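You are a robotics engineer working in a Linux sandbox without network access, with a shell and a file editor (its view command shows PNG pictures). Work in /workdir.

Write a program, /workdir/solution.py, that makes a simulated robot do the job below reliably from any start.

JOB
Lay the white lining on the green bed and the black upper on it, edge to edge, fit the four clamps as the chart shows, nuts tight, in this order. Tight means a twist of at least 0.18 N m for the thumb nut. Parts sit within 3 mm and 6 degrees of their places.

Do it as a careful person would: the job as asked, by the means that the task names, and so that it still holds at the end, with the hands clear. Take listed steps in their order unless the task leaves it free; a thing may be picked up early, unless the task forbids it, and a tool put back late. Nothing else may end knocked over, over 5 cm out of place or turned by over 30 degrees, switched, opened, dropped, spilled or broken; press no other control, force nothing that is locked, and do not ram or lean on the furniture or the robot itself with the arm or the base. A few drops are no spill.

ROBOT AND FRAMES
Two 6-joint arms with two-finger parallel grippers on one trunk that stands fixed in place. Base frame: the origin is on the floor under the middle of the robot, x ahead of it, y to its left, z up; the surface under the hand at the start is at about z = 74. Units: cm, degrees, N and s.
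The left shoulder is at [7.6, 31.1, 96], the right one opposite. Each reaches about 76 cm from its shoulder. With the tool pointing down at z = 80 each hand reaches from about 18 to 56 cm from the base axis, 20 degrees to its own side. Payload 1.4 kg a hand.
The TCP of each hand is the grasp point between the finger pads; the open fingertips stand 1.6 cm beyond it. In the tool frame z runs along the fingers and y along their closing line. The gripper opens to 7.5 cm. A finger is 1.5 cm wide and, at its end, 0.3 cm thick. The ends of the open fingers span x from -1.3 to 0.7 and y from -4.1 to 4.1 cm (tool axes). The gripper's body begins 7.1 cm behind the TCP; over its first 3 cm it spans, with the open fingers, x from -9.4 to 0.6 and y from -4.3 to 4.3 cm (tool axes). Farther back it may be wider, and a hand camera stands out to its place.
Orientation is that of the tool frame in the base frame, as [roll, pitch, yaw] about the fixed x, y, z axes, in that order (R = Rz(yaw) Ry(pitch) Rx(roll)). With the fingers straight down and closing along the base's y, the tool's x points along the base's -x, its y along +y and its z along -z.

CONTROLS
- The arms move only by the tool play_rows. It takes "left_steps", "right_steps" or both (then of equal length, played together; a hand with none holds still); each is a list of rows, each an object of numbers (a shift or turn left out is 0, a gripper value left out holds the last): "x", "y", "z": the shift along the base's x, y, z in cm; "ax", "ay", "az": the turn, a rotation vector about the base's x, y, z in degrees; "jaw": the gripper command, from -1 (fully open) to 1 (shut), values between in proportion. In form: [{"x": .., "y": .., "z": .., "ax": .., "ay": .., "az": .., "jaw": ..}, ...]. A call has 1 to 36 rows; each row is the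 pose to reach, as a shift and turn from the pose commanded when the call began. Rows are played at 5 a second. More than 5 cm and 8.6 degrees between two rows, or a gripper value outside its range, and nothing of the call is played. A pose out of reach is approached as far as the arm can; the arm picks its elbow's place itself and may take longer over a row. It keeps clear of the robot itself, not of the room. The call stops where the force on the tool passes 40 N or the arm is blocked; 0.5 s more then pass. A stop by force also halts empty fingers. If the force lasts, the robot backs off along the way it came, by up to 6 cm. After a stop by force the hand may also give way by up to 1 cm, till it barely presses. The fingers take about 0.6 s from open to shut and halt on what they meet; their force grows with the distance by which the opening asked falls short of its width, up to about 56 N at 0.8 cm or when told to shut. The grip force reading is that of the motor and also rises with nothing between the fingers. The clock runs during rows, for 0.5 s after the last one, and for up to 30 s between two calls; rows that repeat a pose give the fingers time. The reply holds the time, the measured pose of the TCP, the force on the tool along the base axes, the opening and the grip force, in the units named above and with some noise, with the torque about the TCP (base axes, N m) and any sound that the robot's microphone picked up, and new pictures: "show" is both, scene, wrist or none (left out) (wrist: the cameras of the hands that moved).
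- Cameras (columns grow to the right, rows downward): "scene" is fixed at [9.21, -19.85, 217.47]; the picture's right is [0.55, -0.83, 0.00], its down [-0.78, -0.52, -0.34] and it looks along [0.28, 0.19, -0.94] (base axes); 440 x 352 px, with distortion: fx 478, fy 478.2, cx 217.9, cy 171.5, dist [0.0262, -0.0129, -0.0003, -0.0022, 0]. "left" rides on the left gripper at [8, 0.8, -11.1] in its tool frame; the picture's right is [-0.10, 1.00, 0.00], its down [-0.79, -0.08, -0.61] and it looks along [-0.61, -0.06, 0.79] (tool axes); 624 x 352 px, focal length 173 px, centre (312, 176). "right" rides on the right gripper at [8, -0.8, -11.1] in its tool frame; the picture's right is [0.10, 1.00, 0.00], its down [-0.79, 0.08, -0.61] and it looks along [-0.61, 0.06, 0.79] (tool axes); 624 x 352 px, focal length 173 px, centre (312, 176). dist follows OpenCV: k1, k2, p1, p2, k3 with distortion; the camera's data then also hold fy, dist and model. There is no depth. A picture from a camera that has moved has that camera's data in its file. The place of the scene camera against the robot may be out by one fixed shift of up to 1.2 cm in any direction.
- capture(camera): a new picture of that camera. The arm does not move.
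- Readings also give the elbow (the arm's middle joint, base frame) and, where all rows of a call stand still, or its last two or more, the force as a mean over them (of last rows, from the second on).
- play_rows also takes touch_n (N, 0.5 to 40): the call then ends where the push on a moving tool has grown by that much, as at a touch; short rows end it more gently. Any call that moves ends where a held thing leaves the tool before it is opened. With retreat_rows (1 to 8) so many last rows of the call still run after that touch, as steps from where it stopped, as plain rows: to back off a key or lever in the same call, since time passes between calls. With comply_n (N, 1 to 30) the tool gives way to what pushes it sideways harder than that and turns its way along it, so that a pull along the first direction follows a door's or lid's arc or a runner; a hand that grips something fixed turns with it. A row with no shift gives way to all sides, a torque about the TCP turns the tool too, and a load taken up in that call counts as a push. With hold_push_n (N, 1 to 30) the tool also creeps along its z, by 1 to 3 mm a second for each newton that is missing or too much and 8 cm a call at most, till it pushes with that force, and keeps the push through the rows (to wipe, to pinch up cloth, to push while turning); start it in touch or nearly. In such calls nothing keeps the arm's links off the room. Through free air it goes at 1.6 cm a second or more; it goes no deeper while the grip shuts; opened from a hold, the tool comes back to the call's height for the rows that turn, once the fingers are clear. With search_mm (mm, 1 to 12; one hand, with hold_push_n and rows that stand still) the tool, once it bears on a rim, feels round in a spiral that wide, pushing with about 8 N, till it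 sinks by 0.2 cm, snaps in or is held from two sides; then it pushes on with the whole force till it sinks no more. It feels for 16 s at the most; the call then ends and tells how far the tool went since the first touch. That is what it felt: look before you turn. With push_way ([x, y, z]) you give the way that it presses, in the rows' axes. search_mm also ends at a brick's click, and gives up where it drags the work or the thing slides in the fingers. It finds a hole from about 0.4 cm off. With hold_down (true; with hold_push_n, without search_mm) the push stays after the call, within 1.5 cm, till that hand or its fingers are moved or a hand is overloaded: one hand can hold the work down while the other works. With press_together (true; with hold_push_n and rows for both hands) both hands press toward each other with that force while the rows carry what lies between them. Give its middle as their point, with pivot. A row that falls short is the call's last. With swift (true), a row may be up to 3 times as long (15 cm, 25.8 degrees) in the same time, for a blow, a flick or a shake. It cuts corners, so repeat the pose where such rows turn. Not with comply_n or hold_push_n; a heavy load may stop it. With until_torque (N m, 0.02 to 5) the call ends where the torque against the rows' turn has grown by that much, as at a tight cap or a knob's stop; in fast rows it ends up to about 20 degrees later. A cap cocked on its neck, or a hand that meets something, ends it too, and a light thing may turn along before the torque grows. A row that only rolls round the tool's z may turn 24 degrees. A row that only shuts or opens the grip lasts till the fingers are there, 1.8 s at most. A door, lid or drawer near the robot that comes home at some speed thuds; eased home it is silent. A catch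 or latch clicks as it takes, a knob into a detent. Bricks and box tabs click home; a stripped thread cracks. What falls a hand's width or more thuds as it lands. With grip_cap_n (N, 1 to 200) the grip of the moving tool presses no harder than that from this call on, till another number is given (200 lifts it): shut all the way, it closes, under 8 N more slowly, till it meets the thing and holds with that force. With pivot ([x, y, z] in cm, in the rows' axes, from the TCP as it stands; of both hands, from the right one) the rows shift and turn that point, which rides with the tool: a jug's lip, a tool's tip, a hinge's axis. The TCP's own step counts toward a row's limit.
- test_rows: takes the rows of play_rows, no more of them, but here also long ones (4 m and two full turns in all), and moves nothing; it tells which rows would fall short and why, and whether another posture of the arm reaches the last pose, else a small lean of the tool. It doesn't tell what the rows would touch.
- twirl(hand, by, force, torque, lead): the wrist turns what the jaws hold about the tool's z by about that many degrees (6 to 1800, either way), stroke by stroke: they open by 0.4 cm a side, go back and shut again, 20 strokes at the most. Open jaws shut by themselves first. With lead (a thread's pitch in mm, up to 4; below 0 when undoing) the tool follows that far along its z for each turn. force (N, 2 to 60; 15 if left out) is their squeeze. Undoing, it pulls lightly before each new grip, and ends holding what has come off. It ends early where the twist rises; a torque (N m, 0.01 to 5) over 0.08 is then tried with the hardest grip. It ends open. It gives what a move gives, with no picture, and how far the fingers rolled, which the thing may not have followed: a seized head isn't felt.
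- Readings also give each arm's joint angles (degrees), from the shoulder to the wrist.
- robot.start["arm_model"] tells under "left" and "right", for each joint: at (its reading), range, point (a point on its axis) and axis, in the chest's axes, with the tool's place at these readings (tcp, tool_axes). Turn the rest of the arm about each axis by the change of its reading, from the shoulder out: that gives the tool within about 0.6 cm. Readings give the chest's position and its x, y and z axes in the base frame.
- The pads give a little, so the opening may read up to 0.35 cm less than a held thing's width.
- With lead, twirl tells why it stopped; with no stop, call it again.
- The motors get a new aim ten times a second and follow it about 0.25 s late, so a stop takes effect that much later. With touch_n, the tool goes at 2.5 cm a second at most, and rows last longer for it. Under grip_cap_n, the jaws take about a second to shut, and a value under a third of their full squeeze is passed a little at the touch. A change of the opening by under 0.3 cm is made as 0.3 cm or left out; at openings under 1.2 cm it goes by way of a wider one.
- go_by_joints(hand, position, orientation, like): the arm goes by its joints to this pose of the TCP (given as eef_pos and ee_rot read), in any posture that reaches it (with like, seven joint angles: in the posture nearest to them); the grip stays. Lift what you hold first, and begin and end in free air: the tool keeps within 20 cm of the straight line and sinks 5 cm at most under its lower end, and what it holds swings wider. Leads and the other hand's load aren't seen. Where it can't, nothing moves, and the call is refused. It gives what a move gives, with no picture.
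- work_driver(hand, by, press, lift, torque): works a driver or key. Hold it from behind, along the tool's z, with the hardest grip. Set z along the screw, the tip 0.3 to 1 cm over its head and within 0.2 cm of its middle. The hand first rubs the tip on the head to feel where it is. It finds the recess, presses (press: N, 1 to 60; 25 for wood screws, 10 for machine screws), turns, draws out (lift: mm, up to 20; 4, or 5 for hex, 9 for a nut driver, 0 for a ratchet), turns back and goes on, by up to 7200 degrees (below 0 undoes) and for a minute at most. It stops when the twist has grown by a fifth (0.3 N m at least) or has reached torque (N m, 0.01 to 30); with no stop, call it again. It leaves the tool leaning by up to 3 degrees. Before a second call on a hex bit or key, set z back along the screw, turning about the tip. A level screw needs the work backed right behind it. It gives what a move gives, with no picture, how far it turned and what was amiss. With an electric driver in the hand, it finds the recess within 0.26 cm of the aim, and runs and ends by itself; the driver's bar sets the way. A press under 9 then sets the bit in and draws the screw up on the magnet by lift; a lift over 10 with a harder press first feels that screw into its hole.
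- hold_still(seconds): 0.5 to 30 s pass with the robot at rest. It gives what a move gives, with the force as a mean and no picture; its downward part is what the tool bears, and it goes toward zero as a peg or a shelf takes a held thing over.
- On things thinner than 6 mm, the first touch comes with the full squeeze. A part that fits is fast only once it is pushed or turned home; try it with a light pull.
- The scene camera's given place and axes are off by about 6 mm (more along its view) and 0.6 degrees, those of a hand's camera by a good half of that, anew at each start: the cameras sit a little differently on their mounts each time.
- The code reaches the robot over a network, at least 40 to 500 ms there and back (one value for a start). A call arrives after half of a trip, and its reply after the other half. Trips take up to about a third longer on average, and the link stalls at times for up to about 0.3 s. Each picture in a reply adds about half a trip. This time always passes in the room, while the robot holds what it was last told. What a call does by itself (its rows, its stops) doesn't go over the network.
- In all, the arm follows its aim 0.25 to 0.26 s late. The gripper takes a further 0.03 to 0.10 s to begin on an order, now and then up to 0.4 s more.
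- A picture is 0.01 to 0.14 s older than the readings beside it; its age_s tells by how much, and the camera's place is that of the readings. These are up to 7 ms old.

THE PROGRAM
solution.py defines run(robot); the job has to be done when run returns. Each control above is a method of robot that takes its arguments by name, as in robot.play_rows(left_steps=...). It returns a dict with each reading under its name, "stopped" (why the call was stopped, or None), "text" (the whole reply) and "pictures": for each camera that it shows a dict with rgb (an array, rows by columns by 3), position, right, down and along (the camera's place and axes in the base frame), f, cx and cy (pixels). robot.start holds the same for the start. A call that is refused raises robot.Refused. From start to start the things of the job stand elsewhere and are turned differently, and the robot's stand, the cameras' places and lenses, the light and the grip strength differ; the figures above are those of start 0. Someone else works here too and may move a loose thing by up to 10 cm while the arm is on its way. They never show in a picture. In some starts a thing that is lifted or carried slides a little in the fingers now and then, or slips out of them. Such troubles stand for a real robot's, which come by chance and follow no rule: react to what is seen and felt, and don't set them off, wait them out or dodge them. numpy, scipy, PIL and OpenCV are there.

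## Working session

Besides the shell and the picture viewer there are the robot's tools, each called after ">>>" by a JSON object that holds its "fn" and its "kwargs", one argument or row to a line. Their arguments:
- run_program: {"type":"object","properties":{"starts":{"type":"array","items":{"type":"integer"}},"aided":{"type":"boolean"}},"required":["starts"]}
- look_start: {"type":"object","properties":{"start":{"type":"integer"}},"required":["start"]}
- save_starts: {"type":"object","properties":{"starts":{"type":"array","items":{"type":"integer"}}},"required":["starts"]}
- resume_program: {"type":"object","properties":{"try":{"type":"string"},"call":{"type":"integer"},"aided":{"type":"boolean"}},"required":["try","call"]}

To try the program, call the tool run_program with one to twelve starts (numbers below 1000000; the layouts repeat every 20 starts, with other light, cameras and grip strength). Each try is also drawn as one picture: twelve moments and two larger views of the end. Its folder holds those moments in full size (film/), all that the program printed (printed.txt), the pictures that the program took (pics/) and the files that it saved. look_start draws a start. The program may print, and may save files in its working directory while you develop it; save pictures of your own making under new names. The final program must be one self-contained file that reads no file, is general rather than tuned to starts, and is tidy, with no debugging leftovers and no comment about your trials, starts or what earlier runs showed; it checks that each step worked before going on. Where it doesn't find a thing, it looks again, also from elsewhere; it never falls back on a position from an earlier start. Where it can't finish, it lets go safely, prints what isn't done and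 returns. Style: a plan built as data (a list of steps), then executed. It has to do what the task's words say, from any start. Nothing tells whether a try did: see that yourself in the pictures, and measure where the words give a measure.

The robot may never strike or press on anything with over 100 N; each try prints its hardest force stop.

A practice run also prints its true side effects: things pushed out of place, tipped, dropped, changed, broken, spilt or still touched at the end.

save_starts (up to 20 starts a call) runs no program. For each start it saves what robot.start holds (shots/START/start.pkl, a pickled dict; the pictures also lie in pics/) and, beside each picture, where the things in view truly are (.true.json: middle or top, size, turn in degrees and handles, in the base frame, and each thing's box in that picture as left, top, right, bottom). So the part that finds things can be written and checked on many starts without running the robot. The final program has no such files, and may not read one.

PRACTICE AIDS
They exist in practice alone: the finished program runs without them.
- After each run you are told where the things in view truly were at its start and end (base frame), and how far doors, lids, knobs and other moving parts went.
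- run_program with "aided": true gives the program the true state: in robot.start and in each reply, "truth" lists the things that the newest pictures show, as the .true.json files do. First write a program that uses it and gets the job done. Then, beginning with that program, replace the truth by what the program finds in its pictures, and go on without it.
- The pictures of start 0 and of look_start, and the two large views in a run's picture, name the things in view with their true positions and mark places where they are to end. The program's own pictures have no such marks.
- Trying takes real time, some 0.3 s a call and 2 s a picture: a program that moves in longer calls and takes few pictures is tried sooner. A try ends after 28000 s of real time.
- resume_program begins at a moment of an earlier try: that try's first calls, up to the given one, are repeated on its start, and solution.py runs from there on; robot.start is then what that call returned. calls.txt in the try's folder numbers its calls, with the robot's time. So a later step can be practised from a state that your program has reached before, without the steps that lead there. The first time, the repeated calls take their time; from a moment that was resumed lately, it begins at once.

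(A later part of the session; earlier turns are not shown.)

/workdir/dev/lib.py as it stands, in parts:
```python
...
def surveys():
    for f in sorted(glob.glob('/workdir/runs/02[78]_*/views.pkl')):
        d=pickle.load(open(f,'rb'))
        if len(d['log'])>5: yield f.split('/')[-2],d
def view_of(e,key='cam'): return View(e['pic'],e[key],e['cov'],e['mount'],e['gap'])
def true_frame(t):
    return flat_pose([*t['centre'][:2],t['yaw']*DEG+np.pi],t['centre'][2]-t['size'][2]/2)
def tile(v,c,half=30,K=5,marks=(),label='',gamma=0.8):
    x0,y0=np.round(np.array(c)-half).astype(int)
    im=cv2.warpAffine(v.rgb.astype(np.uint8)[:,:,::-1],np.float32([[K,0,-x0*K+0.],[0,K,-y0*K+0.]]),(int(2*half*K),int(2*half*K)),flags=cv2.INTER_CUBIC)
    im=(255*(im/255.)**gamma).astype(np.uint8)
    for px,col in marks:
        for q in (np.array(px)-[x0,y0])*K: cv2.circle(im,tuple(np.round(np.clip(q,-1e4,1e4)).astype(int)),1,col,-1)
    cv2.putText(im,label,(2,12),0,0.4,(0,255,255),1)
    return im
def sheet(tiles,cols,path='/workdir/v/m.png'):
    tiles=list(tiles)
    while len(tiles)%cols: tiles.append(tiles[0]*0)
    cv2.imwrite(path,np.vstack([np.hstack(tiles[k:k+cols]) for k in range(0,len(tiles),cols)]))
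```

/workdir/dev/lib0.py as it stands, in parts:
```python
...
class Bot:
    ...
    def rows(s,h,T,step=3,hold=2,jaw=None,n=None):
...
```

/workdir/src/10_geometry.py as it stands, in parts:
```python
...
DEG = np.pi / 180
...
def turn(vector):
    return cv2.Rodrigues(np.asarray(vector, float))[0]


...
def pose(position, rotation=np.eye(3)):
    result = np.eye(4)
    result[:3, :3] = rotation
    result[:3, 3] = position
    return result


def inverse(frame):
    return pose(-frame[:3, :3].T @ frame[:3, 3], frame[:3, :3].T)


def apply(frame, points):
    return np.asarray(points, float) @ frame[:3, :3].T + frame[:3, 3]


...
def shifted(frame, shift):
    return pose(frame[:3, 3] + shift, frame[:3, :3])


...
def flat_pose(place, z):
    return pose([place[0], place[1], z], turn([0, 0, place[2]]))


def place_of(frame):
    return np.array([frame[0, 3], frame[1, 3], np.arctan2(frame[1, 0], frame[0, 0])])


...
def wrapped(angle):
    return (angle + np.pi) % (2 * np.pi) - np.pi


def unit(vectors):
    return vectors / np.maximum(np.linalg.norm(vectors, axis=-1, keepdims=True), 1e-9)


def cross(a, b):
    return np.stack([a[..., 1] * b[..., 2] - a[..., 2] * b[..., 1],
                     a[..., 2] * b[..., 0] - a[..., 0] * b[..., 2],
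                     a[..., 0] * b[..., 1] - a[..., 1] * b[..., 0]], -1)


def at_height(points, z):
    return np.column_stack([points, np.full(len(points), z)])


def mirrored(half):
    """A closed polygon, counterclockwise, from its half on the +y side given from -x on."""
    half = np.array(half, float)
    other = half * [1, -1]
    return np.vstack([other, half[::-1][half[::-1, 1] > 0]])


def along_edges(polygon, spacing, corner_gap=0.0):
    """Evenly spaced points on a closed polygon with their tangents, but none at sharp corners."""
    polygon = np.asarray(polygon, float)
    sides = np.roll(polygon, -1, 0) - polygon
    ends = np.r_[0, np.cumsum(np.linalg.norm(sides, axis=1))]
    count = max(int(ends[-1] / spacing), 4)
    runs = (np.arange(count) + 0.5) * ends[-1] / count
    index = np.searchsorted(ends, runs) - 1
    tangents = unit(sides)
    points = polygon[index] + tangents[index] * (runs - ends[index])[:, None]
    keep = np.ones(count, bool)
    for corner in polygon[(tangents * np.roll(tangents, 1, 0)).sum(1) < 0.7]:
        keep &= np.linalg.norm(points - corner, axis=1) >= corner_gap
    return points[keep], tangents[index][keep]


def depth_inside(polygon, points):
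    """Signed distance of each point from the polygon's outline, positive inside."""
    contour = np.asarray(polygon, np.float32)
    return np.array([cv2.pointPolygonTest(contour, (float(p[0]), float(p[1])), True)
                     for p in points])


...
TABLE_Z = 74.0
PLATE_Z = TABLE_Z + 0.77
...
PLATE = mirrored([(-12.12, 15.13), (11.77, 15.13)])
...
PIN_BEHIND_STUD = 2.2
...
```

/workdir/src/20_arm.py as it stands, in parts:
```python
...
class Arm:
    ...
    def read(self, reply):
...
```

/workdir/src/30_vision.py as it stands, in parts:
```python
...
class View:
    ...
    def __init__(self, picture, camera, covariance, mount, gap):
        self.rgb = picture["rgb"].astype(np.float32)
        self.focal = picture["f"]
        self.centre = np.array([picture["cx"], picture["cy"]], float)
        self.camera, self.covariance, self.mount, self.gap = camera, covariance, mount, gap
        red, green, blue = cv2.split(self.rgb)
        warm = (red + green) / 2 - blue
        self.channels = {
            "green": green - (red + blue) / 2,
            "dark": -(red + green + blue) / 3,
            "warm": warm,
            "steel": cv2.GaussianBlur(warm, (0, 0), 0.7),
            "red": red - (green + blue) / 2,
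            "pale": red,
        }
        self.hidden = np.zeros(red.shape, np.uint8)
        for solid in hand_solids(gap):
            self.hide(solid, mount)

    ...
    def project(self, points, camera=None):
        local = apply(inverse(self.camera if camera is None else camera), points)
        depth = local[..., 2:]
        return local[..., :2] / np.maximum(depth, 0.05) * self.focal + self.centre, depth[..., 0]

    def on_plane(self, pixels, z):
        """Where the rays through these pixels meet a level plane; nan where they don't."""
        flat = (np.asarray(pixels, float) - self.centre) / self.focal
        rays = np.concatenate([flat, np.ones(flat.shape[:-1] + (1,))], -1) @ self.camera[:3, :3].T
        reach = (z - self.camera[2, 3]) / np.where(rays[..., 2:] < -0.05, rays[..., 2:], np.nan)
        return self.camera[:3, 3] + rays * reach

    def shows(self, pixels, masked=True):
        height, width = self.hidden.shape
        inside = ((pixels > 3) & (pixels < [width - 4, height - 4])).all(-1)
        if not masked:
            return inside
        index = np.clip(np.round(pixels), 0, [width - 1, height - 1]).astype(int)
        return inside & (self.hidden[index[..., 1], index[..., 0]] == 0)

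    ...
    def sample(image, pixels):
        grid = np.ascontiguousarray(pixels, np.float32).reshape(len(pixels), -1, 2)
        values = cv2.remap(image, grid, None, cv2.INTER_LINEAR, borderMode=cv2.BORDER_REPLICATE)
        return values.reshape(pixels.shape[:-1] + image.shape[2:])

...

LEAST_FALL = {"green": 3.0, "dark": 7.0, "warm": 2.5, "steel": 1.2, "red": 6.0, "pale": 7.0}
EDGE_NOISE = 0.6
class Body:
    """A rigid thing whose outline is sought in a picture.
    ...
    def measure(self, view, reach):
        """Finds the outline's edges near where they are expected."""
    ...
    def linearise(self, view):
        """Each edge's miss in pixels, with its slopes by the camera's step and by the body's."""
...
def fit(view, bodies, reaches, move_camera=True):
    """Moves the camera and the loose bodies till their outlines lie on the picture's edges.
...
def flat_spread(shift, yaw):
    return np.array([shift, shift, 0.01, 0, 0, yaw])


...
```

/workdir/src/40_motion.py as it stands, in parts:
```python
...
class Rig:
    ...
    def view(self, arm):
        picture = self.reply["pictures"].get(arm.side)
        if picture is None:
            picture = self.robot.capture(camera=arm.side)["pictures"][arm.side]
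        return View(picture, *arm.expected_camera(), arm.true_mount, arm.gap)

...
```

View /workdir/v/m.png

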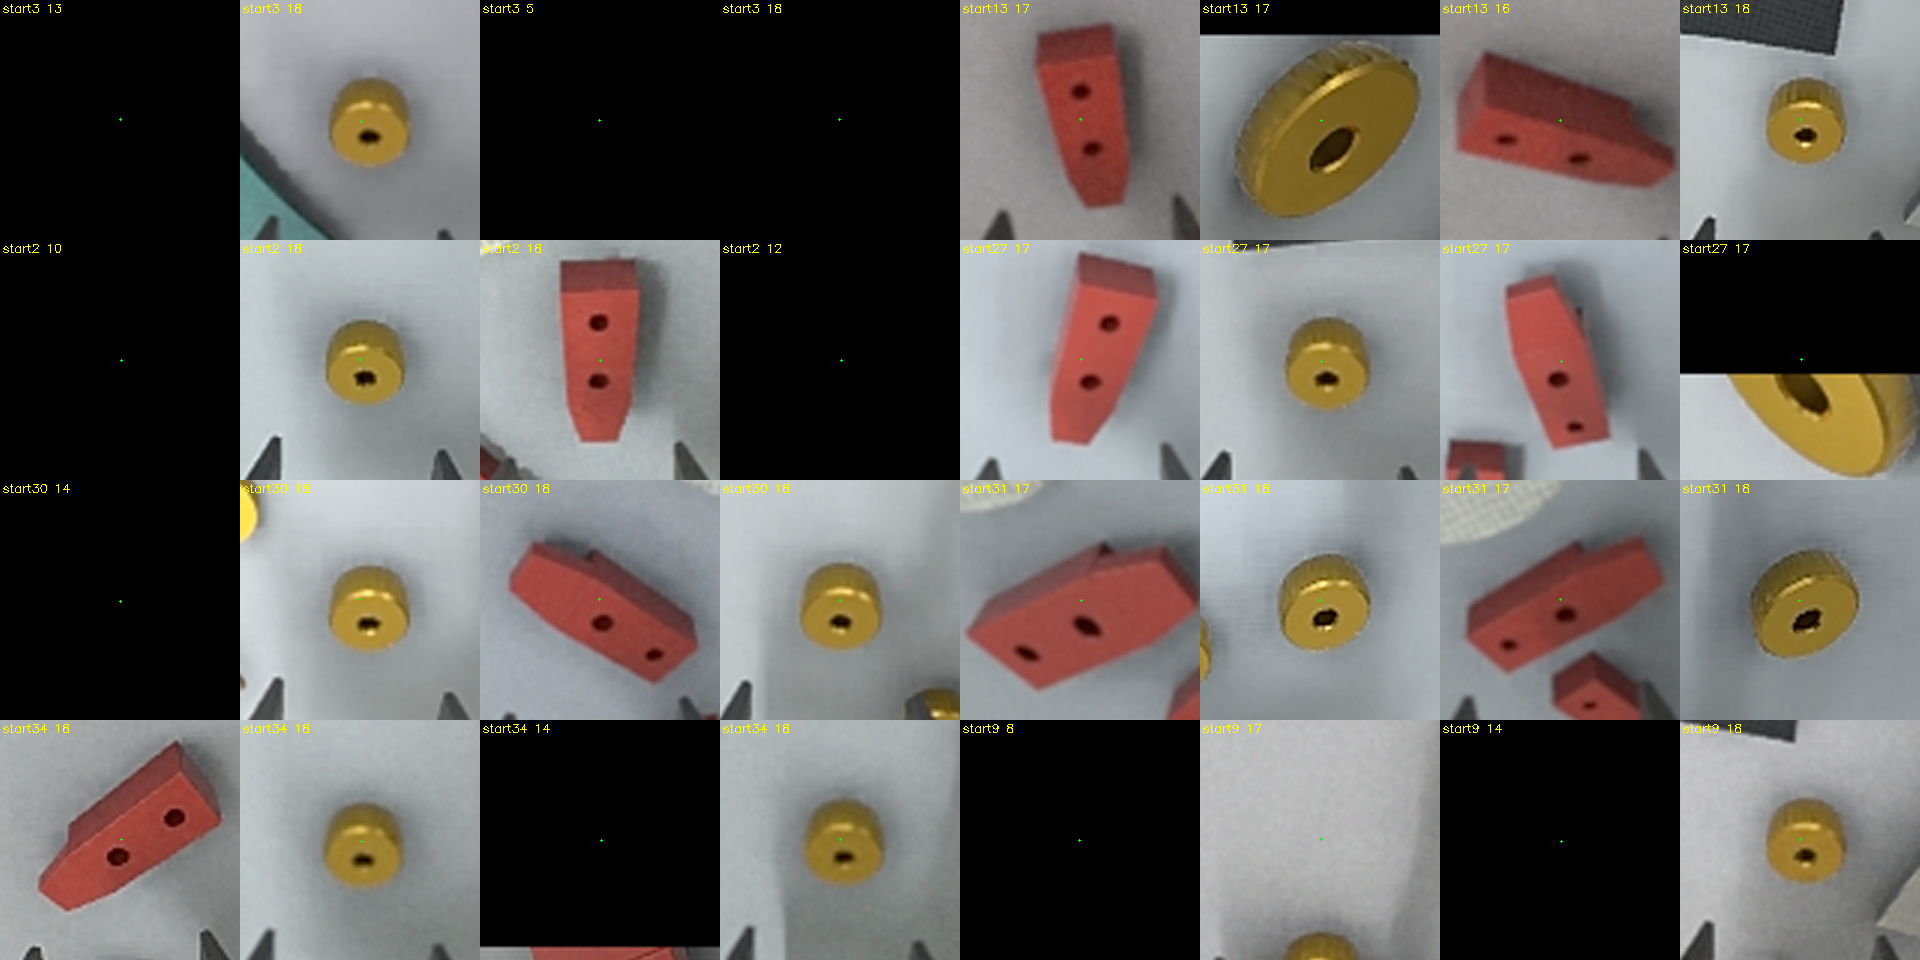

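View /workdir/v/n.png

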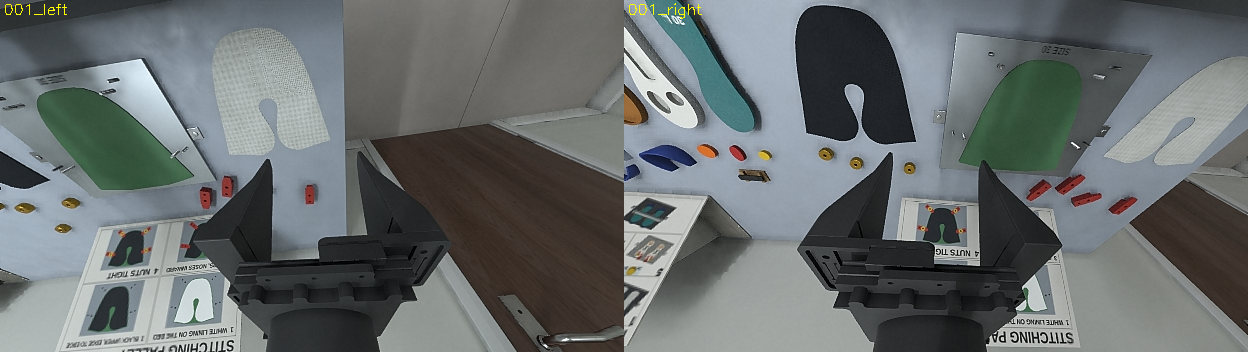

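```bash
cd /workdir && cat >> src/10_geometry.py <<'E'


class Kind:
    """The shape of a clamp or a nut: convex solids on z = 0, round the hole for the stud."""

    def __init__(self, name, solids, holes, width, channel):
        self.name, self.solids, self.width, self.channel = name, solids, width, channel
        self.corners = np.vstack(solids)
        self.height = self.corners[:, 2].max()
        self.half_length = self.corners[:, 0].max()
        self.holes = at_height(holes, self.height)


CLAMP = Kind("clamp", [prism(mirrored([(-3.1, 1.1), (1.1, 1.1)]), 0, 1.6),
                       prism(mirrored([(-3.1, 1.1), (1.7, 1.1), (3.1, 0.62)]), 0.8, 1.6)],
             [(0, 0), (-PIN_BEHIND_STUD, 0)], 2.2, "red")
NUT = Kind("nut", [np.vstack([prism(circle(1.25), 0.12, 1.28), prism(circle(1.15), 0, 1.4)])],
           [(0, 0)], 2.5, "brass")
E
python3 - <<'E'
p='/workdir/src/10_geometry.py';s=open(p).read()
s=s.replace('''def along_edges(''','''def circle(radius, count=24):
    angles = np.arange(count) * 2 * np.pi / count
    return radius * np.column_stack([np.cos(angles), np.sin(angles)])


def prism(polygon, low, high):
    return np.vstack([at_height(polygon, low), at_height(polygon, high)])


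def along_edges(''')
open(p,'w').write(s)
p='/workdir/src/30_vision.py';s=open(p).read()
s=s.replace('''            "pale": red,
''','''            "brass": np.minimum(red, green) - blue,
            "pale": red,
''')
s=s.replace('''"red": 6.0, "pale": 7.0}''','''"red": 4.0, "brass": 4.0,
              "pale": 7.0}''')
open(p,'w').write(s)
E
cat > src/32_parts.py <<'E'


def solid_outline(solids, spacing=0.25):
    """The silhouette of convex solids that together make one thing."""
    def outline(eye):
        toward = unit(eye - solids[0].mean(0))
        first = unit(cross(np.array([0.31, 0.57, 0.02]), toward))
        plane = np.column_stack([first, cross(toward, first)])

        def seen(points):
            return 100 * (points - eye) @ plane / ((eye - points) @ toward)[:, None]
        rims = [solid[cv2.convexHull(seen(solid).astype(np.float32), returnPoints=False)[:, 0]]
                for solid in solids]
        found = []
        for rim in rims:
            sides = np.roll(rim, -1, 0) - rim
            counts = np.maximum(np.linalg.norm(sides, axis=1) / spacing, 1).astype(int)
            shares = np.concatenate([(np.arange(count) + 0.5) / count for count in counts])
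            sides = np.repeat(sides, counts, 0)
            points = np.repeat(rim, counts, 0) + sides * shares[:, None]
            free = np.ones(len(points), bool)
            for other in rims:
                if other is not rim:
                    free &= depth_inside(seen(other), seen(points)) < (-0.02 if found else 0.02)
            found.append(np.hstack([points, unit(sides)])[free])
        return np.hsplit(np.vstack(found), 2)
    return outline


def colour_mask(view, kind):
    red, green, blue = cv2.split(cv2.GaussianBlur(view.rgb, (0, 0), 0.7))
    if kind is CLAMP:
        return (red > 1.55 * green + 6) & (green - blue < 0.16 * red) & (blue < 1.3 * green + 6)
    return (green > 1.6 * blue + 8) & (red > 1.05 * green) & (red < 1.7 * green)


class Patch:
    """A window on the pixels of one colour, for comparing them with a part's silhouette."""

    def __init__(self, view, kind, mask, low, high):
        self.view, self.kind = view, kind
        self.low = np.maximum(low, 0).astype(int)
        window = np.s_[self.low[1]:int(max(high[1], 1)), self.low[0]:int(max(high[0], 1))]
        self.free = view.hidden[window] == 0
        self.mask = mask[window] & self.free

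    def compare(self, frame):
        """How well a part in this pose fits, and the shift in pixels to the colour near it."""
        shape = np.zeros(self.mask.shape, np.uint8)
        for solid in self.kind.solids:
            pixels = self.view.project(apply(frame, solid))[0] - self.low
            cv2.fillConvexPoly(shape, cv2.convexHull(np.round(pixels * 16).astype(np.int32)), 1,
                               shift=4)
        whole = shape.sum()
        size = 2 * int(0.3 * np.sqrt(whole)) + 3
        near = self.mask & (cv2.dilate(shape, np.ones((size, size), np.uint8)) > 0)
        shape = (shape > 0) & self.free
        if not near.any() or shape.sum() < 0.3 * whole:
            return 0.0, np.zeros(2)
        shift = np.argwhere(near).mean(0) - np.argwhere(shape).mean(0)
        return (near & shape).sum() / (near | shape).sum(), shift[::-1]

    def settle(self, frame):
        """Slides a standing part onto the colour near it."""
        for _ in range(3):
            middle = apply(frame, [0, 0, self.kind.height / 2])
            pixel = self.view.project(middle)[0] + self.compare(frame)[1]
            frame = shifted(frame, np.nan_to_num(self.view.on_plane(pixel, middle[2]) - middle))
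        return self.compare(frame)[0], frame


def hole_darkness(view, kind, frame):
    """How much darker than the top round them the part's holes look, 0 to 1; None if unseen."""
    darkness = []
    for hole in kind.holes:
        middle, ring = (view.project(apply(frame, hole + at_height(circle(radius, 8), 0)))[0]
                        for radius in (0.12, 0.7))
        if view.shows(middle).all():
            inner, outer = (view.sample(view.rgb, pixels)[:, 0] for pixels in (middle, ring))
            darkness.append(1 - inner.min() / max(np.median(outer), 1))
    return min(darkness, default=None)


class Part:
    """A clamp or a nut where one picture shows it, with the measures of how sure that is."""

    def __init__(self, view, kind, frame, spread, reaches=(3, 2, 2)):
        body = Body(frame, solid_outline(kind.solids), kind.channel, spread)
        fit(view, [body], reaches, move_camera=False)
        self.kind, self.frame = kind, body.frame
        self.match = body.matched / max(body.in_view, 0.4 * len(body.points))
        self.holes = hole_darkness(view, kind, self.frame)
        self.distance = np.linalg.norm(self.position - view.camera[:3, 3])

    @property
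    def position(self):
        return self.frame[:3, 3]

    @property
    def score(self):
        return self.match + np.clip(self.holes or 0, 0, 0.4)

    @property
    def sure(self):
        return self.match > 0.7 and (self.holes or 0) > 0.2


def find_parts(view, kind, floor):
    """The parts of this kind that stand upright in the picture; floor gives a place's height."""
    mask = colour_mask(view, kind)
    count, labels, boxes, middles = cv2.connectedComponentsWithStats(
        (mask & (view.hidden == 0)).astype(np.uint8))
    parts = []
    for label in np.flatnonzero(boxes[1:, 4] > 25) + 1:
        middle = view.on_plane(middles[label], TABLE_Z + kind.height / 2)
        if not np.linalg.norm(middle - view.camera[:3, 3]) < 60:
            continue
        pixels = view.project(apply(pose(middle), kind.corners))[0]
        usual = cv2.contourArea(cv2.convexHull(pixels.astype(np.float32)))
        if not 0.3 * usual < boxes[label, 4] < 4 * usual:
            continue
        seeds = [middles[label]]
        if boxes[label, 4] > 1.3 * usual:
            sizes, ways = np.linalg.eigh(np.cov(np.argwhere(labels == label)[:, ::-1].T))
            seeds += [seeds[0] + side * np.sqrt(sizes[1]) * ways[:, 1] for side in (1, -1)]
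        border = np.sqrt(usual)
        patch = Patch(view, kind, mask, boxes[label, :2] - border,
                      boxes[label, :2] + boxes[label, 2:4] + border)
        z = floor(middle)
        for seed in np.nan_to_num(view.on_plane(np.array(seeds), z + kind.height / 2)):
            yaws = np.arange(0, 180, 20) * DEG if kind is CLAMP else [0]
            overlap, frame = max((patch.settle(flat_pose([*seed[:2], yaw], z)) for yaw in yaws),
                                 key=lambda found: found[0])
            if overlap > 0.5:
                turns = (0, np.pi) if kind is CLAMP else (0,)
                parts += [Part(view, kind, patch.settle(frame @ flat_pose([0, 0, angle], 0))[1],
                               flat_spread(1.0, 0.3 * (kind is CLAMP)), (4, 3, 2, 2))
                          for angle in turns]
    best = []
    for part in sorted(parts, key=lambda part: -part.score):
        if part.match > 0.55 and all(
                np.linalg.norm(part.position - other.position) > 2.2 for other in best):
            best.append(part)
    return best
E
cat > dev/t_parts.py <<'E'
exec(open('/workdir/dev/lib.py').read())
T=[];rows=[];t0=time.time();n=0
for name,d in surveys():
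    for e in d['log']:
        v=view_of(e);n+=1
        for kind in (CLAMP,NUT):
            ts=[t for t in e['truth'] if kind.name in t['name']]
            ps=find_parts(v,kind,lambda p:TABLE_Z)
            for p in ps:
                t=min(ts,key=lambda t:np.linalg.norm(t['centre'][:2]-p.position[:2]));F=true_frame(t)
                err=np.r_[(p.position-F[:3,3])[:2],wrapped(place_of(p.frame)[2]-place_of(F)[2])/DEG*(kind is CLAMP)]
                rows.append((name,e['tag'],kind.name,p.distance,p.match,p.holes,err,p.position[:2]-e['P'][:2],p.sure))
                if np.hypot(*err[:2])>1.5 or abs(err[2])>15:
                    px=v.project(apply(p.frame,solid_outline(kind.solids)(apply(inverse(p.frame),v.camera[:3,3]))[0]))[0]
                    T.append(tile(v,px.mean(0),25,3,[(px,(0,255,0))],'%.0f %.2f %.2f %s'%(p.distance,p.match,p.holes or -1,'S' if p.sure else '')))
            for t in ts:
                px,dep=v.project(np.array([t['centre']]))
                if dep[0]>3 and v.shows(v.project(apply(true_frame(t),kind.corners))[0]).all() and np.linalg.norm(t['centre']-v.camera[:3,3])<48 and not any(np.linalg.norm(t['centre'][:2]-p.position[:2])<1.5 for p in ps):
                    T.append(tile(v,px[0],25,3,[],'MISS %s %.0f'%(name[9:],np.linalg.norm(t['centre']-v.camera[:3,3]))))
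print((time.time()-t0)/n,'s per view',len(rows),len(T))
for k in('clamp','nut'):
  for lo,hi in((0,20),(20,30),(30,40),(40,60)):
    R=[r for r in rows if r[2]==k and lo<r[3]<=hi and np.hypot(*r[6][:2])<1.5];E=np.array([r[6] for r in R])
    print(k,lo,hi,len(R),'mean',E[abs(E[:,2])<15].mean(0),'sd',E[abs(E[:,2])<15].std(0),'flips',(abs(E[:,2])>15).sum(),'match',np.percentile([r[4] for r in R],[5,50]),'holes',np.percentile([r[5] or 0 for r in R],[5,25,50]),'sure',np.mean([r[8] for r in R]).round(2))
sheet(T[:96],12)
E
python3 dev/t_parts.py
```

```text
0.05466336011886597 s per view 301 32
clamp 0 20 12 mean [0.31 0.16 0.09] sd [0.21 0.14 0.42] flips 0 match [0.8  0.92] holes [0.5  0.64 0.67] sure 1.0
clamp 20 30 11 mean [0.23 0.   0.26] sd [0.22 0.09 1.23] flips 0 match [0.71 0.87] holes [0.39 0.47 0.65] sure 0.91
clamp 30 40 54 mean [0.13 0.01 0.16] sd [0.14 0.15 2.37] flips 1 match [0.71 0.87] holes [0.08 0.28 0.41] sure 0.78
clamp 40 60 68 mean [0.19 0.08 0.02] sd [0.19 0.19 3.18] flips 2 match [0.62 0.84] holes [0.06 0.14 0.21] sure 0.49
nut 0 20 22 mean [0.26 0.13 0.  ] sd [0.11 0.07 0.  ] flips 0 match [0.74 1.  ] holes [0.78 0.84 0.87] sure 0.95
nut 20 30 15 mean [0.22 0.16 0.  ] sd [0.15 0.17 0.  ] flips 0 match [0.69 0.96] holes [0.09 0.61 0.71] sure 0.87
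nut 30 40 49 mean [0.11 0.1  0.  ] sd [0.18 0.13 0.  ] flips 0 match [0.62 0.85] holes [-0.16  0.41  0.63] sure 0.55
nut 40 60 61 mean [ 0.08 -0.02  0.  ] sd [0.14 0.14 0.  ] flips 0 match [0.59 0.92] holes [0.   0.26 0.4 ] sure 0.66
```

View /workdir/v/m.png

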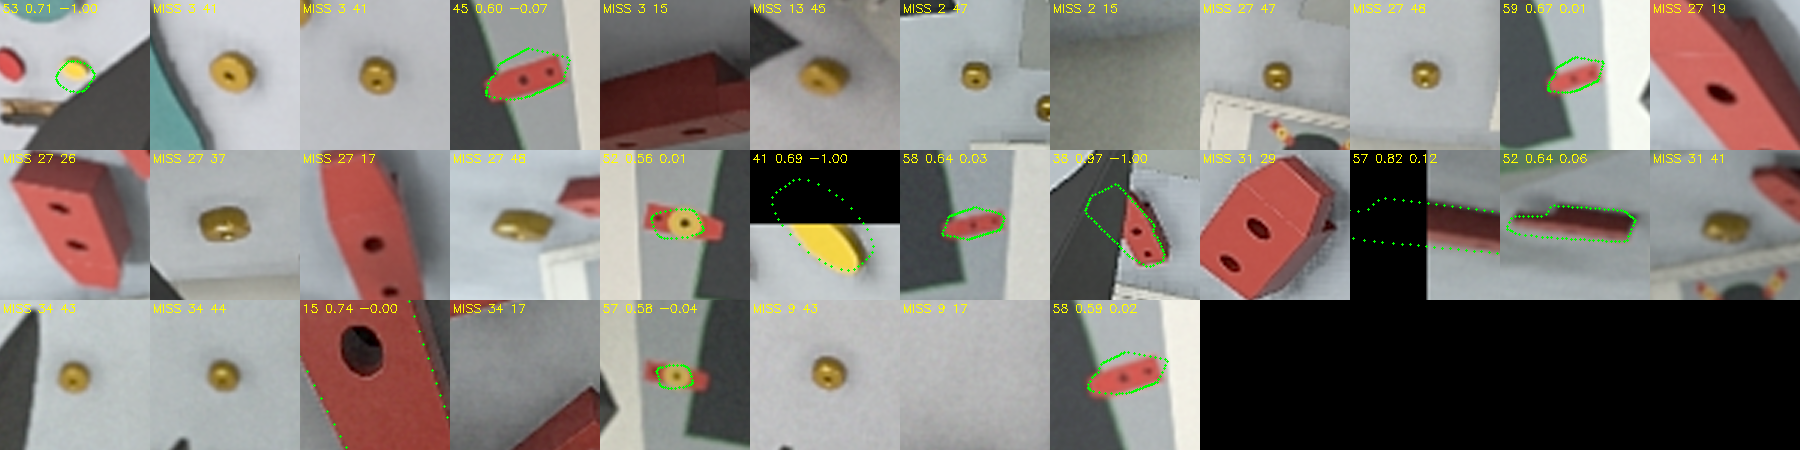

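```bash
cd /workdir && cat > dev/t_shape.py <<'E'
exec(open('/workdir/dev/lib.py').read())
from scipy.optimize import least_squares
data={CLAMP:[],NUT:[]}
for name,d in surveys():
    for e in d['log']:
        v=view_of(e)
        for kind in (CLAMP,NUT):
            for p in find_parts(v,kind,lambda p:TABLE_Z):
                if p.sure and p.distance<27:
                    b=Body(p.frame,solid_outline(kind.solids,0.15),kind.channel);b.measure(v,2)
                    data[kind].append((v,p.frame,b.found[b.good]))
def mk(kind,q):
    if kind is CLAMP: return [prism(mirrored([(q[0],q[1]),(q[2],q[1])]),0,q[7]),prism(mirrored([(q[0],q[1]),(q[3],q[1]),(q[4],q[5])]),q[6],q[7])]
    return [np.vstack([prism(circle(q[0]),q[1],q[2]-q[1]),prism(circle(q[0]-q[1]),0,q[2])])]
for kind,q0 in((CLAMP,[-3.1,1.1,1.1,1.7,3.1,0.62,0.8,1.6]),(NUT,[1.25,0.12,1.4])):
    D=data[kind];n=len(q0)
    def one(S,k,s):
        v,F,px=D[k];F=F@flat_pose(s[:3]*[1,1,kind is CLAMP],s[3])
        r=np.max([depth_inside(cv2.convexHull((v.project(apply(F,x))[0]*10).astype(np.float32))[:,0],px*10)/10 for x in S],0)
        if kind is CLAMP:
            pass
        return np.r_[r,s[3]/0.05]
    s=np.zeros((len(D),4));q=np.array(q0,float)
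    for it in range(6):
        S=mk(kind,q)
        for k in range(len(D)): s[k]=least_squares(lambda x:one(S,k,x-1),s[k]+1,diff_step=3e-3,loss='soft_l1',f_scale=0.4,max_nfev=6).x-1
        r=least_squares(lambda q:np.r_[np.concatenate([one(mk(kind,q),k,s[k]) for k in range(len(D))]),(q[0]+q[4])*100 if kind is CLAMP else 0],q,diff_step=3e-3,loss='soft_l1',f_scale=0.4,max_nfev=6);q=r.x
    print(kind.name,len(D),q.round(3).tolist(),np.median(abs(r.fun)))
    # holes
    H=[]
    for k,(v,F,px) in enumerate(D):
        F=F@flat_pose(s[k,:3]*[1,1,kind is CLAMP],s[k,3]);row=[]
        for h in kind.holes:
            g=np.stack(np.meshgrid(np.linspace(-.6,.6,25),np.linspace(-.6,.6,25)),-1).reshape(-1,2);g=g[np.hypot(*g.T)<0.6]
            val=v.sample(v.rgb,v.project(apply(F,h+at_height(g,0)))[0])[:,0];w=np.maximum(0.8*np.percentile(val,75)-val,0);row+=[*(w@g/max(w.sum(),1))]
        H.append(row)
    print(np.median(H,0),np.std(H,0))
E
python3 dev/t_shape.py
```

```text
clamp 15 [-3.106, 1.085, 1.25, 1.344, 3.105, 0.679, 0.836, 1.57] 0.11256991908201278
[ 0.11 -0.01  0.07 -0.  ] [0.03 0.03 0.04 0.04]
nut 29 [1.261, 0.12, 1.394] 0.1689397472486341
[-0.09  0.  ] [0.03 0.04]
```

```bash
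cd /workdir && python3 - <<'E'
p='/workdir/src/10_geometry.py';s=open(p).read()
i=s.index('CLAMP = Kind(');j=s.index('NUT = Kind(')
s=s[:i]+'''CLAMP = Kind("clamp", [prism(mirrored([(-3.2, 1.1), (1.2, 1.1)]), 0, 1.6),
                       prism(mirrored([(-3.2, 1.1), (1.2, 1.1), (3.0, 0.68)]), 0.83, 1.6)],
             [(0, 0), (-PIN_BEHIND_STUD, 0)], 2.2, "red")
'''+s[j:].replace('circle(1.25)','circle(1.26)').replace('circle(1.15)','circle(1.14)')
open(p,'w').write(s)
p='/workdir/src/32_parts.py';s=open(p).read()
s=s.replace("(green > 1.6 * blue + 8) & (red > 1.05 * green)","(green > 1.3 * blue + 6) & (red > 1.03 * green)")
s=s.replace("flat_spread(1.0, 0.3 * (kind is CLAMP)), (4, 3, 2, 2))","flat_spread(1.0, 0.3 * (kind is CLAMP)),\n                               (max(border // 7, 3), 3, 2, 2))")
open(p,'w').write(s)
p='/workdir/dev/lib.py';s=open(p).read()
s=s.replace("t['centre'][2]-t['size'][2]/2)","t['centre'][2]-t['size'][2]/2)@pose([0.1*('clamp' in t['name']),0,0])")
open(p,'w').write(s)
E
python3 dev/t_parts.py; cp v/m.png v/n.png; python3 - <<'E'
exec(open('/workdir/dev/lib.py').read())
T=[]
for name,d in surveys():
    ch=[t for e in d['log'] for t in e['truth'] if 'chart' in t['name']]
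    if not ch or len(T)>=6: continue
    t=ch[0];print(name,t)
    F=flat_pose([*t['centre'][:2],t['yaw']*DEG+np.pi/2],74)
    for e in d['log']:
        if e['tag']=='far':
            v=view_of(e);im=e['pic']['rgb'][:,:,::-1].copy();im=cv2.resize(im,None,fx=1.5,fy=1.5)
            for y in(-21,21):
                for a,b,c in(((-9.65,y,0),(9.65,y,26.5),(0,255,0)),((-9.65,y,0),(-9.65,-y,0),(255,0,0)),((-9.65,y,0),(9.65,y,0),(0,0,255))):
                    for q in v.project(apply(F,np.linspace(a,b,25)))[0]: cv2.circle(im,tuple(np.round(q*1.5+.25).astype(int)),1,c,-1)
            T.append(im)
sheet(T,2)
E
```

```text
0.05663697918256124 s per view 316 28
clamp 0 20 13 mean [ 0.29  0.13 -0.  ] sd [0.2  0.17 0.67] flips 0 match [0.75 0.96] holes [0.49 0.64 0.66] sure 0.92
clamp 20 30 10 mean [0.26 0.   0.58] sd [0.23 0.07 1.34] flips 0 match [0.8  0.93] holes [0.38 0.51 0.67] sure 1.0
clamp 30 40 54 mean [0.14 0.01 0.24] sd [0.13 0.15 1.93] flips 2 match [0.7  0.88] holes [0.09 0.3  0.42] sure 0.8
clamp 40 60 67 mean [ 0.19  0.05 -0.01] sd [0.19 0.18 2.85] flips 2 match [0.63 0.86] holes [0.03 0.13 0.21] sure 0.54
nut 0 20 22 mean [0.26 0.13 0.  ] sd [0.11 0.07 0.  ] flips 0 match [0.81 1.  ] holes [0.78 0.84 0.87] sure 1.0
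nut 20 30 15 mean [0.22 0.16 0.  ] sd [0.16 0.17 0.  ] flips 0 match [0.69 0.97] holes [0.08 0.61 0.71] sure 0.87
nut 30 40 50 mean [0.1 0.1 0. ] sd [0.18 0.13 0.  ] flips 0 match [0.59 0.8 ] holes [-0.15  0.39  0.6 ] sure 0.54
nut 40 60 74 mean [ 0.06 -0.03  0.  ] sd [0.18 0.16 0.  ] flips 0 match [0.56 0.92] holes [0.   0.23 0.39] sure 0.54
027_start3 {'name': 'chart', 'centre': [73.5, 6.0, 87.3], 'size': [42.0, 19.3, 26.5], 'yaw': -85.0, 'tilt': 0, 'foot_top_z': [74.0, 100.5]}
028_start13 {'name': 'chart', 'centre': [71.9, -9.6, 87.3], 'size': [42.0, 19.3, 26.5], 'yaw': -92.0, 'tilt': 0, 'foot_top_z': [74.0, 100.5]}
028_start2 {'name': 'chart', 'centre': [75.2, -8.7, 87.3], 'size': [42.0, 19.3, 26.5], 'yaw': -89.0, 'tilt': 0, 'foot_top_z': [74.0, 100.5]}
```

View /workdir/v/m.png

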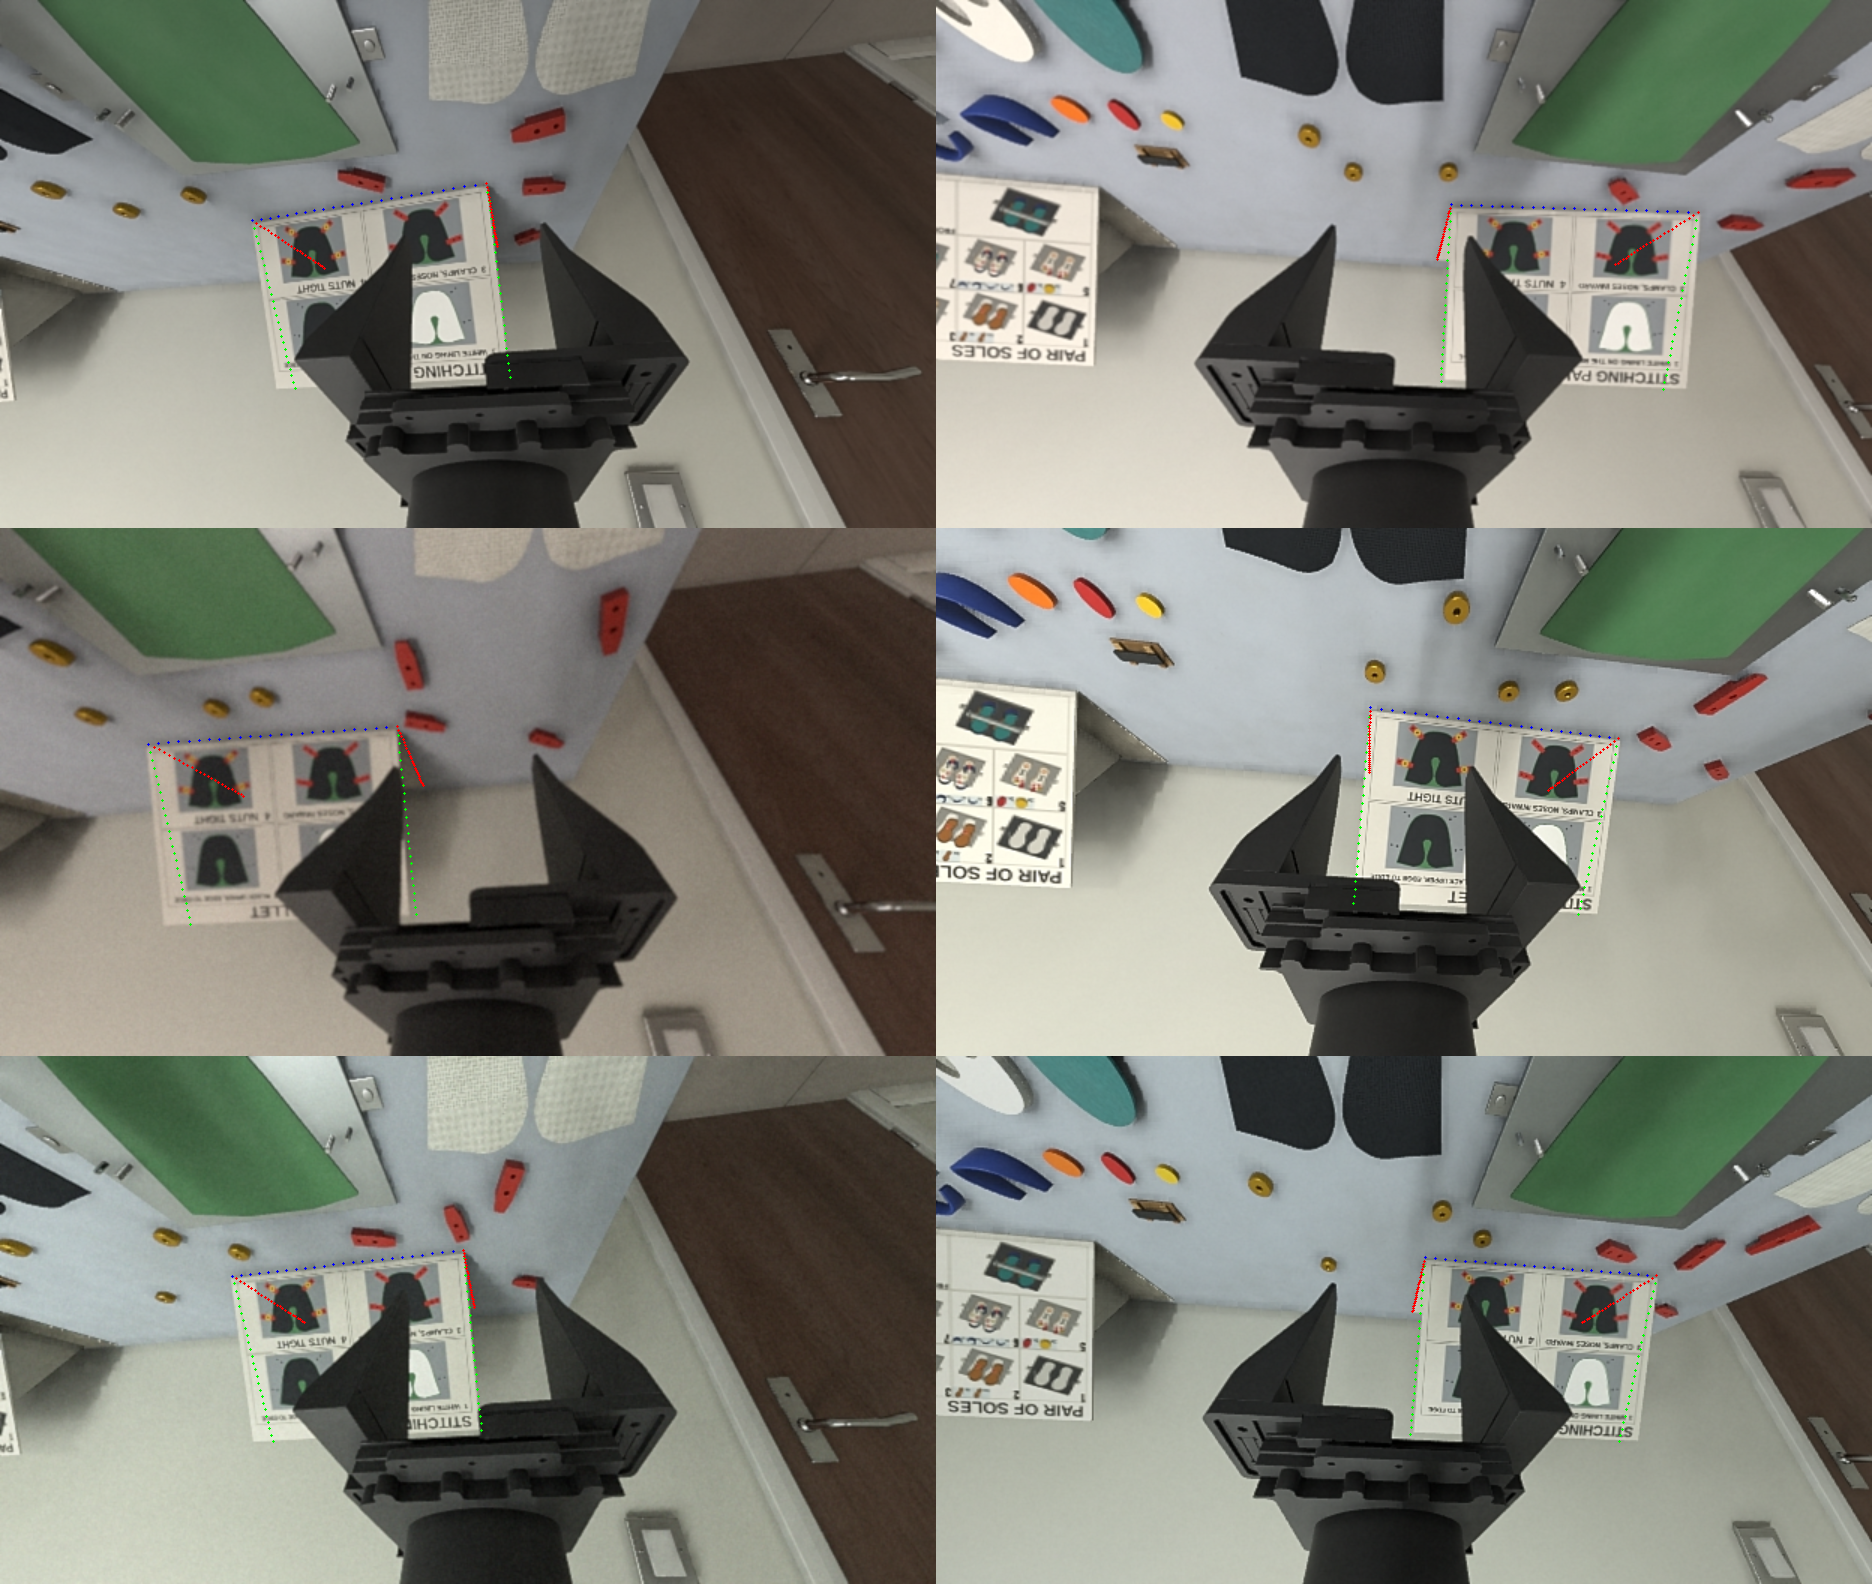

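```bash
cd /workdir && cat >> src/10_geometry.py <<'E'
# The chart stands behind the pallet and leans back; its frame is at the middle of its foot.
CHART_HALF_WIDTH, CHART_DEPTH, CHART_LEAN = 21.0, 19.3, 30 * DEG
CHART_FACE = np.array([np.sin(CHART_LEAN), 0, np.cos(CHART_LEAN)])
CHART = np.array([point + [0, y, 0] for y in (-CHART_HALF_WIDTH, CHART_HALF_WIDTH)
                  for point in (np.zeros(3), 30.6 * CHART_FACE, np.array([CHART_DEPTH, 0, 0]))])
E
cat >> src/32_parts.py <<'E'


def find_chart(views, pallet):
    """The chart's frame, from its cream foot and sides against the table; None if unseen."""
    foot = [(np.array([0, y, 0]), CHART_FACE, np.array([-1, 0, 0])) for y in np.arange(-20, 21, 2)]
    sides = [(run * CHART_FACE + [0, side * CHART_HALF_WIDTH, 0], np.array([0, -side, 0]),
              np.array([0, side, 0])) for side in (1, -1) for run in np.arange(1, 7)]
    edge, inward, outward = map(np.array, zip(*foot, *sides))
    pairs = np.vstack([edge + 0.9 * inward, edge + 0.9 * outward])
    grid = np.mgrid[12:36:0.5, -30:30:0.7].reshape(2, -1).T
    places = apply(pallet, at_height(grid, TABLE_Z))
    best = (0.35, None)
    for yaw in place_of(pallet)[2] + np.arange(-24, 25, 2) * DEG:
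        points = places[:, None] + pairs @ turn([0, 0, yaw]).T
        contrast = 0
        for view in views:
            pixels, depth = view.project(points)
            warmth = np.where(view.shows(pixels) & (depth > 3),
                              view.sample(view.channels["steel"], pixels), np.nan)
            inner, outer = np.hsplit(warmth, 2)
            contrast += np.nan_to_num(np.clip((inner - outer) / 25, -1, 1)).mean(1) / len(views)
        if contrast.max() > best[0]:
            best = (contrast.max(), pose(places[contrast.argmax()], turn([0, 0, yaw])))
    return best[1]
E
cat > dev/t_chart.py <<'E'
exec(open('/workdir/dev/lib.py').read())
for name,d in surveys():
    ch=[t for e in d['log'] for t in e['truth'] if 'chart' in t['name']]
    t0=time.time();F=find_chart([view_of(e) for e in d['log'] if e['tag']=='far'],flat_pose(d['log'][0]['P'],0))
    if ch:
        t=ch[0];G=flat_pose([*t['centre'][:2],t['yaw']*DEG+np.pi/2],74)@pose([-9.65,0,0])
        print(name,(place_of(F)-place_of(G))/[1,1,DEG],time.time()-t0)
    else: print(name,place_of(F)/[1,1,DEG])
E
python3 dev/t_chart.py
cat > dev/t_plate.py <<'E'
exec(open('/workdir/dev/lib.py').read())
SOL=solid_outline([prism(PLATE,TABLE_Z-PLATE_Z,0)],1.0)
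def near_only(eye):
    p,t=SOL(eye);k=(p[:,2]<-0.5)&(abs(t[:,2])<0.1);return p[k],t[k]
def far_only(eye):
    p,t=SOL(eye);k=(p[:,2]>-0.1)&(abs(t[:,2])<0.1);return p[k],t[k]
res={}
T=[]
for name,d in surveys():
    for e in d['log']:
        if e['tag'] not in('cal','far'): continue
        v=view_of(e);F=flat_pose(e['P'],PLATE_Z)
        for nm,o in(('far',far_only),('near',near_only)):
            for ch in('steel',):
                b=Body(F,o,ch);b.measure(v,2.5)
                if b.good.sum()<5: continue
                m,bc,bb=b.linearise(v);pts=b.points[b.good]
                side=np.where(abs(pts[:,1])>15.1,np.where(pts[:,1]>0,'L','R'),np.where(pts[:,0]>0,'heel','toe'))
                for s in set(side):
                    k=side==s
                    if k.sum()>4: res.setdefault((nm,s),[]).append((np.median(m[k]),np.mean(abs(m[k]-np.median(m[k]))<0.7),np.median(m[k])/np.median(np.linalg.norm(bb[k,:2],axis=1))))
                if name[-2:] in('13','34') and e['tag']=='cal':
                    if nm=='far': im=cv2.resize(e['pic']['rgb'][:,:,::-1],None,fx=1.5,fy=1.5);T.append(im)
                    for q,mm in zip(b.found[b.good],m): cv2.circle(T[-1],tuple(np.round(q*1.5+.25).astype(int)),1,(0,255,0) if abs(mm)<1 else (0,0,255),-1)
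for k in sorted(res):
    r=np.array(res[k]);print(k,len(r),'px mean %.2f sd %.2f inl %.2f cm mean %.3f sd %.3f'%(r[:,0].mean(),r[:,0].std(),r[:,1].mean(),r[:,2].mean(),r[:,2].std()))
sheet(T[:8],2)
E
python3 dev/t_plate.py
```

```text
027_start3 [-0.19 -0.64  1.  ] 1.0654933452606201
028_start13 [-0.06 -0.22  0.  ] 1.048506736755371
028_start2 [ 0.15 -0.11 -1.  ] 1.035414695739746
028_start27 [-0.05  0.02  0.  ] 1.0381159782409668
028_start30 [0.24 0.21 1.  ] 1.0304372310638428
028_start31 [-0.26 -0.39  1.  ] 0.9954228401184082
028_start34 [-0.04 -0.34  0.  ] 1.0039927959442139
028_start9 [-0.05 -0.08  0.  ] 1.046903371810913Traceback (most recent call last):
  File "/workdir/dev/t_plate.py", line 15, in <module>
    b=Body(F,o,ch);b.measure(v,2.5)
                   ~~~~~~~~~^^^^^^^
  File "<string>", line 548, in measure
  File "<string>", line 503, in edges
  File "<string>", line 503, in <genexpr>
  File "<string>", line 495, in sample
ValueError: cannot reshape array of size 0 into shape (0,newaxis,2)
```

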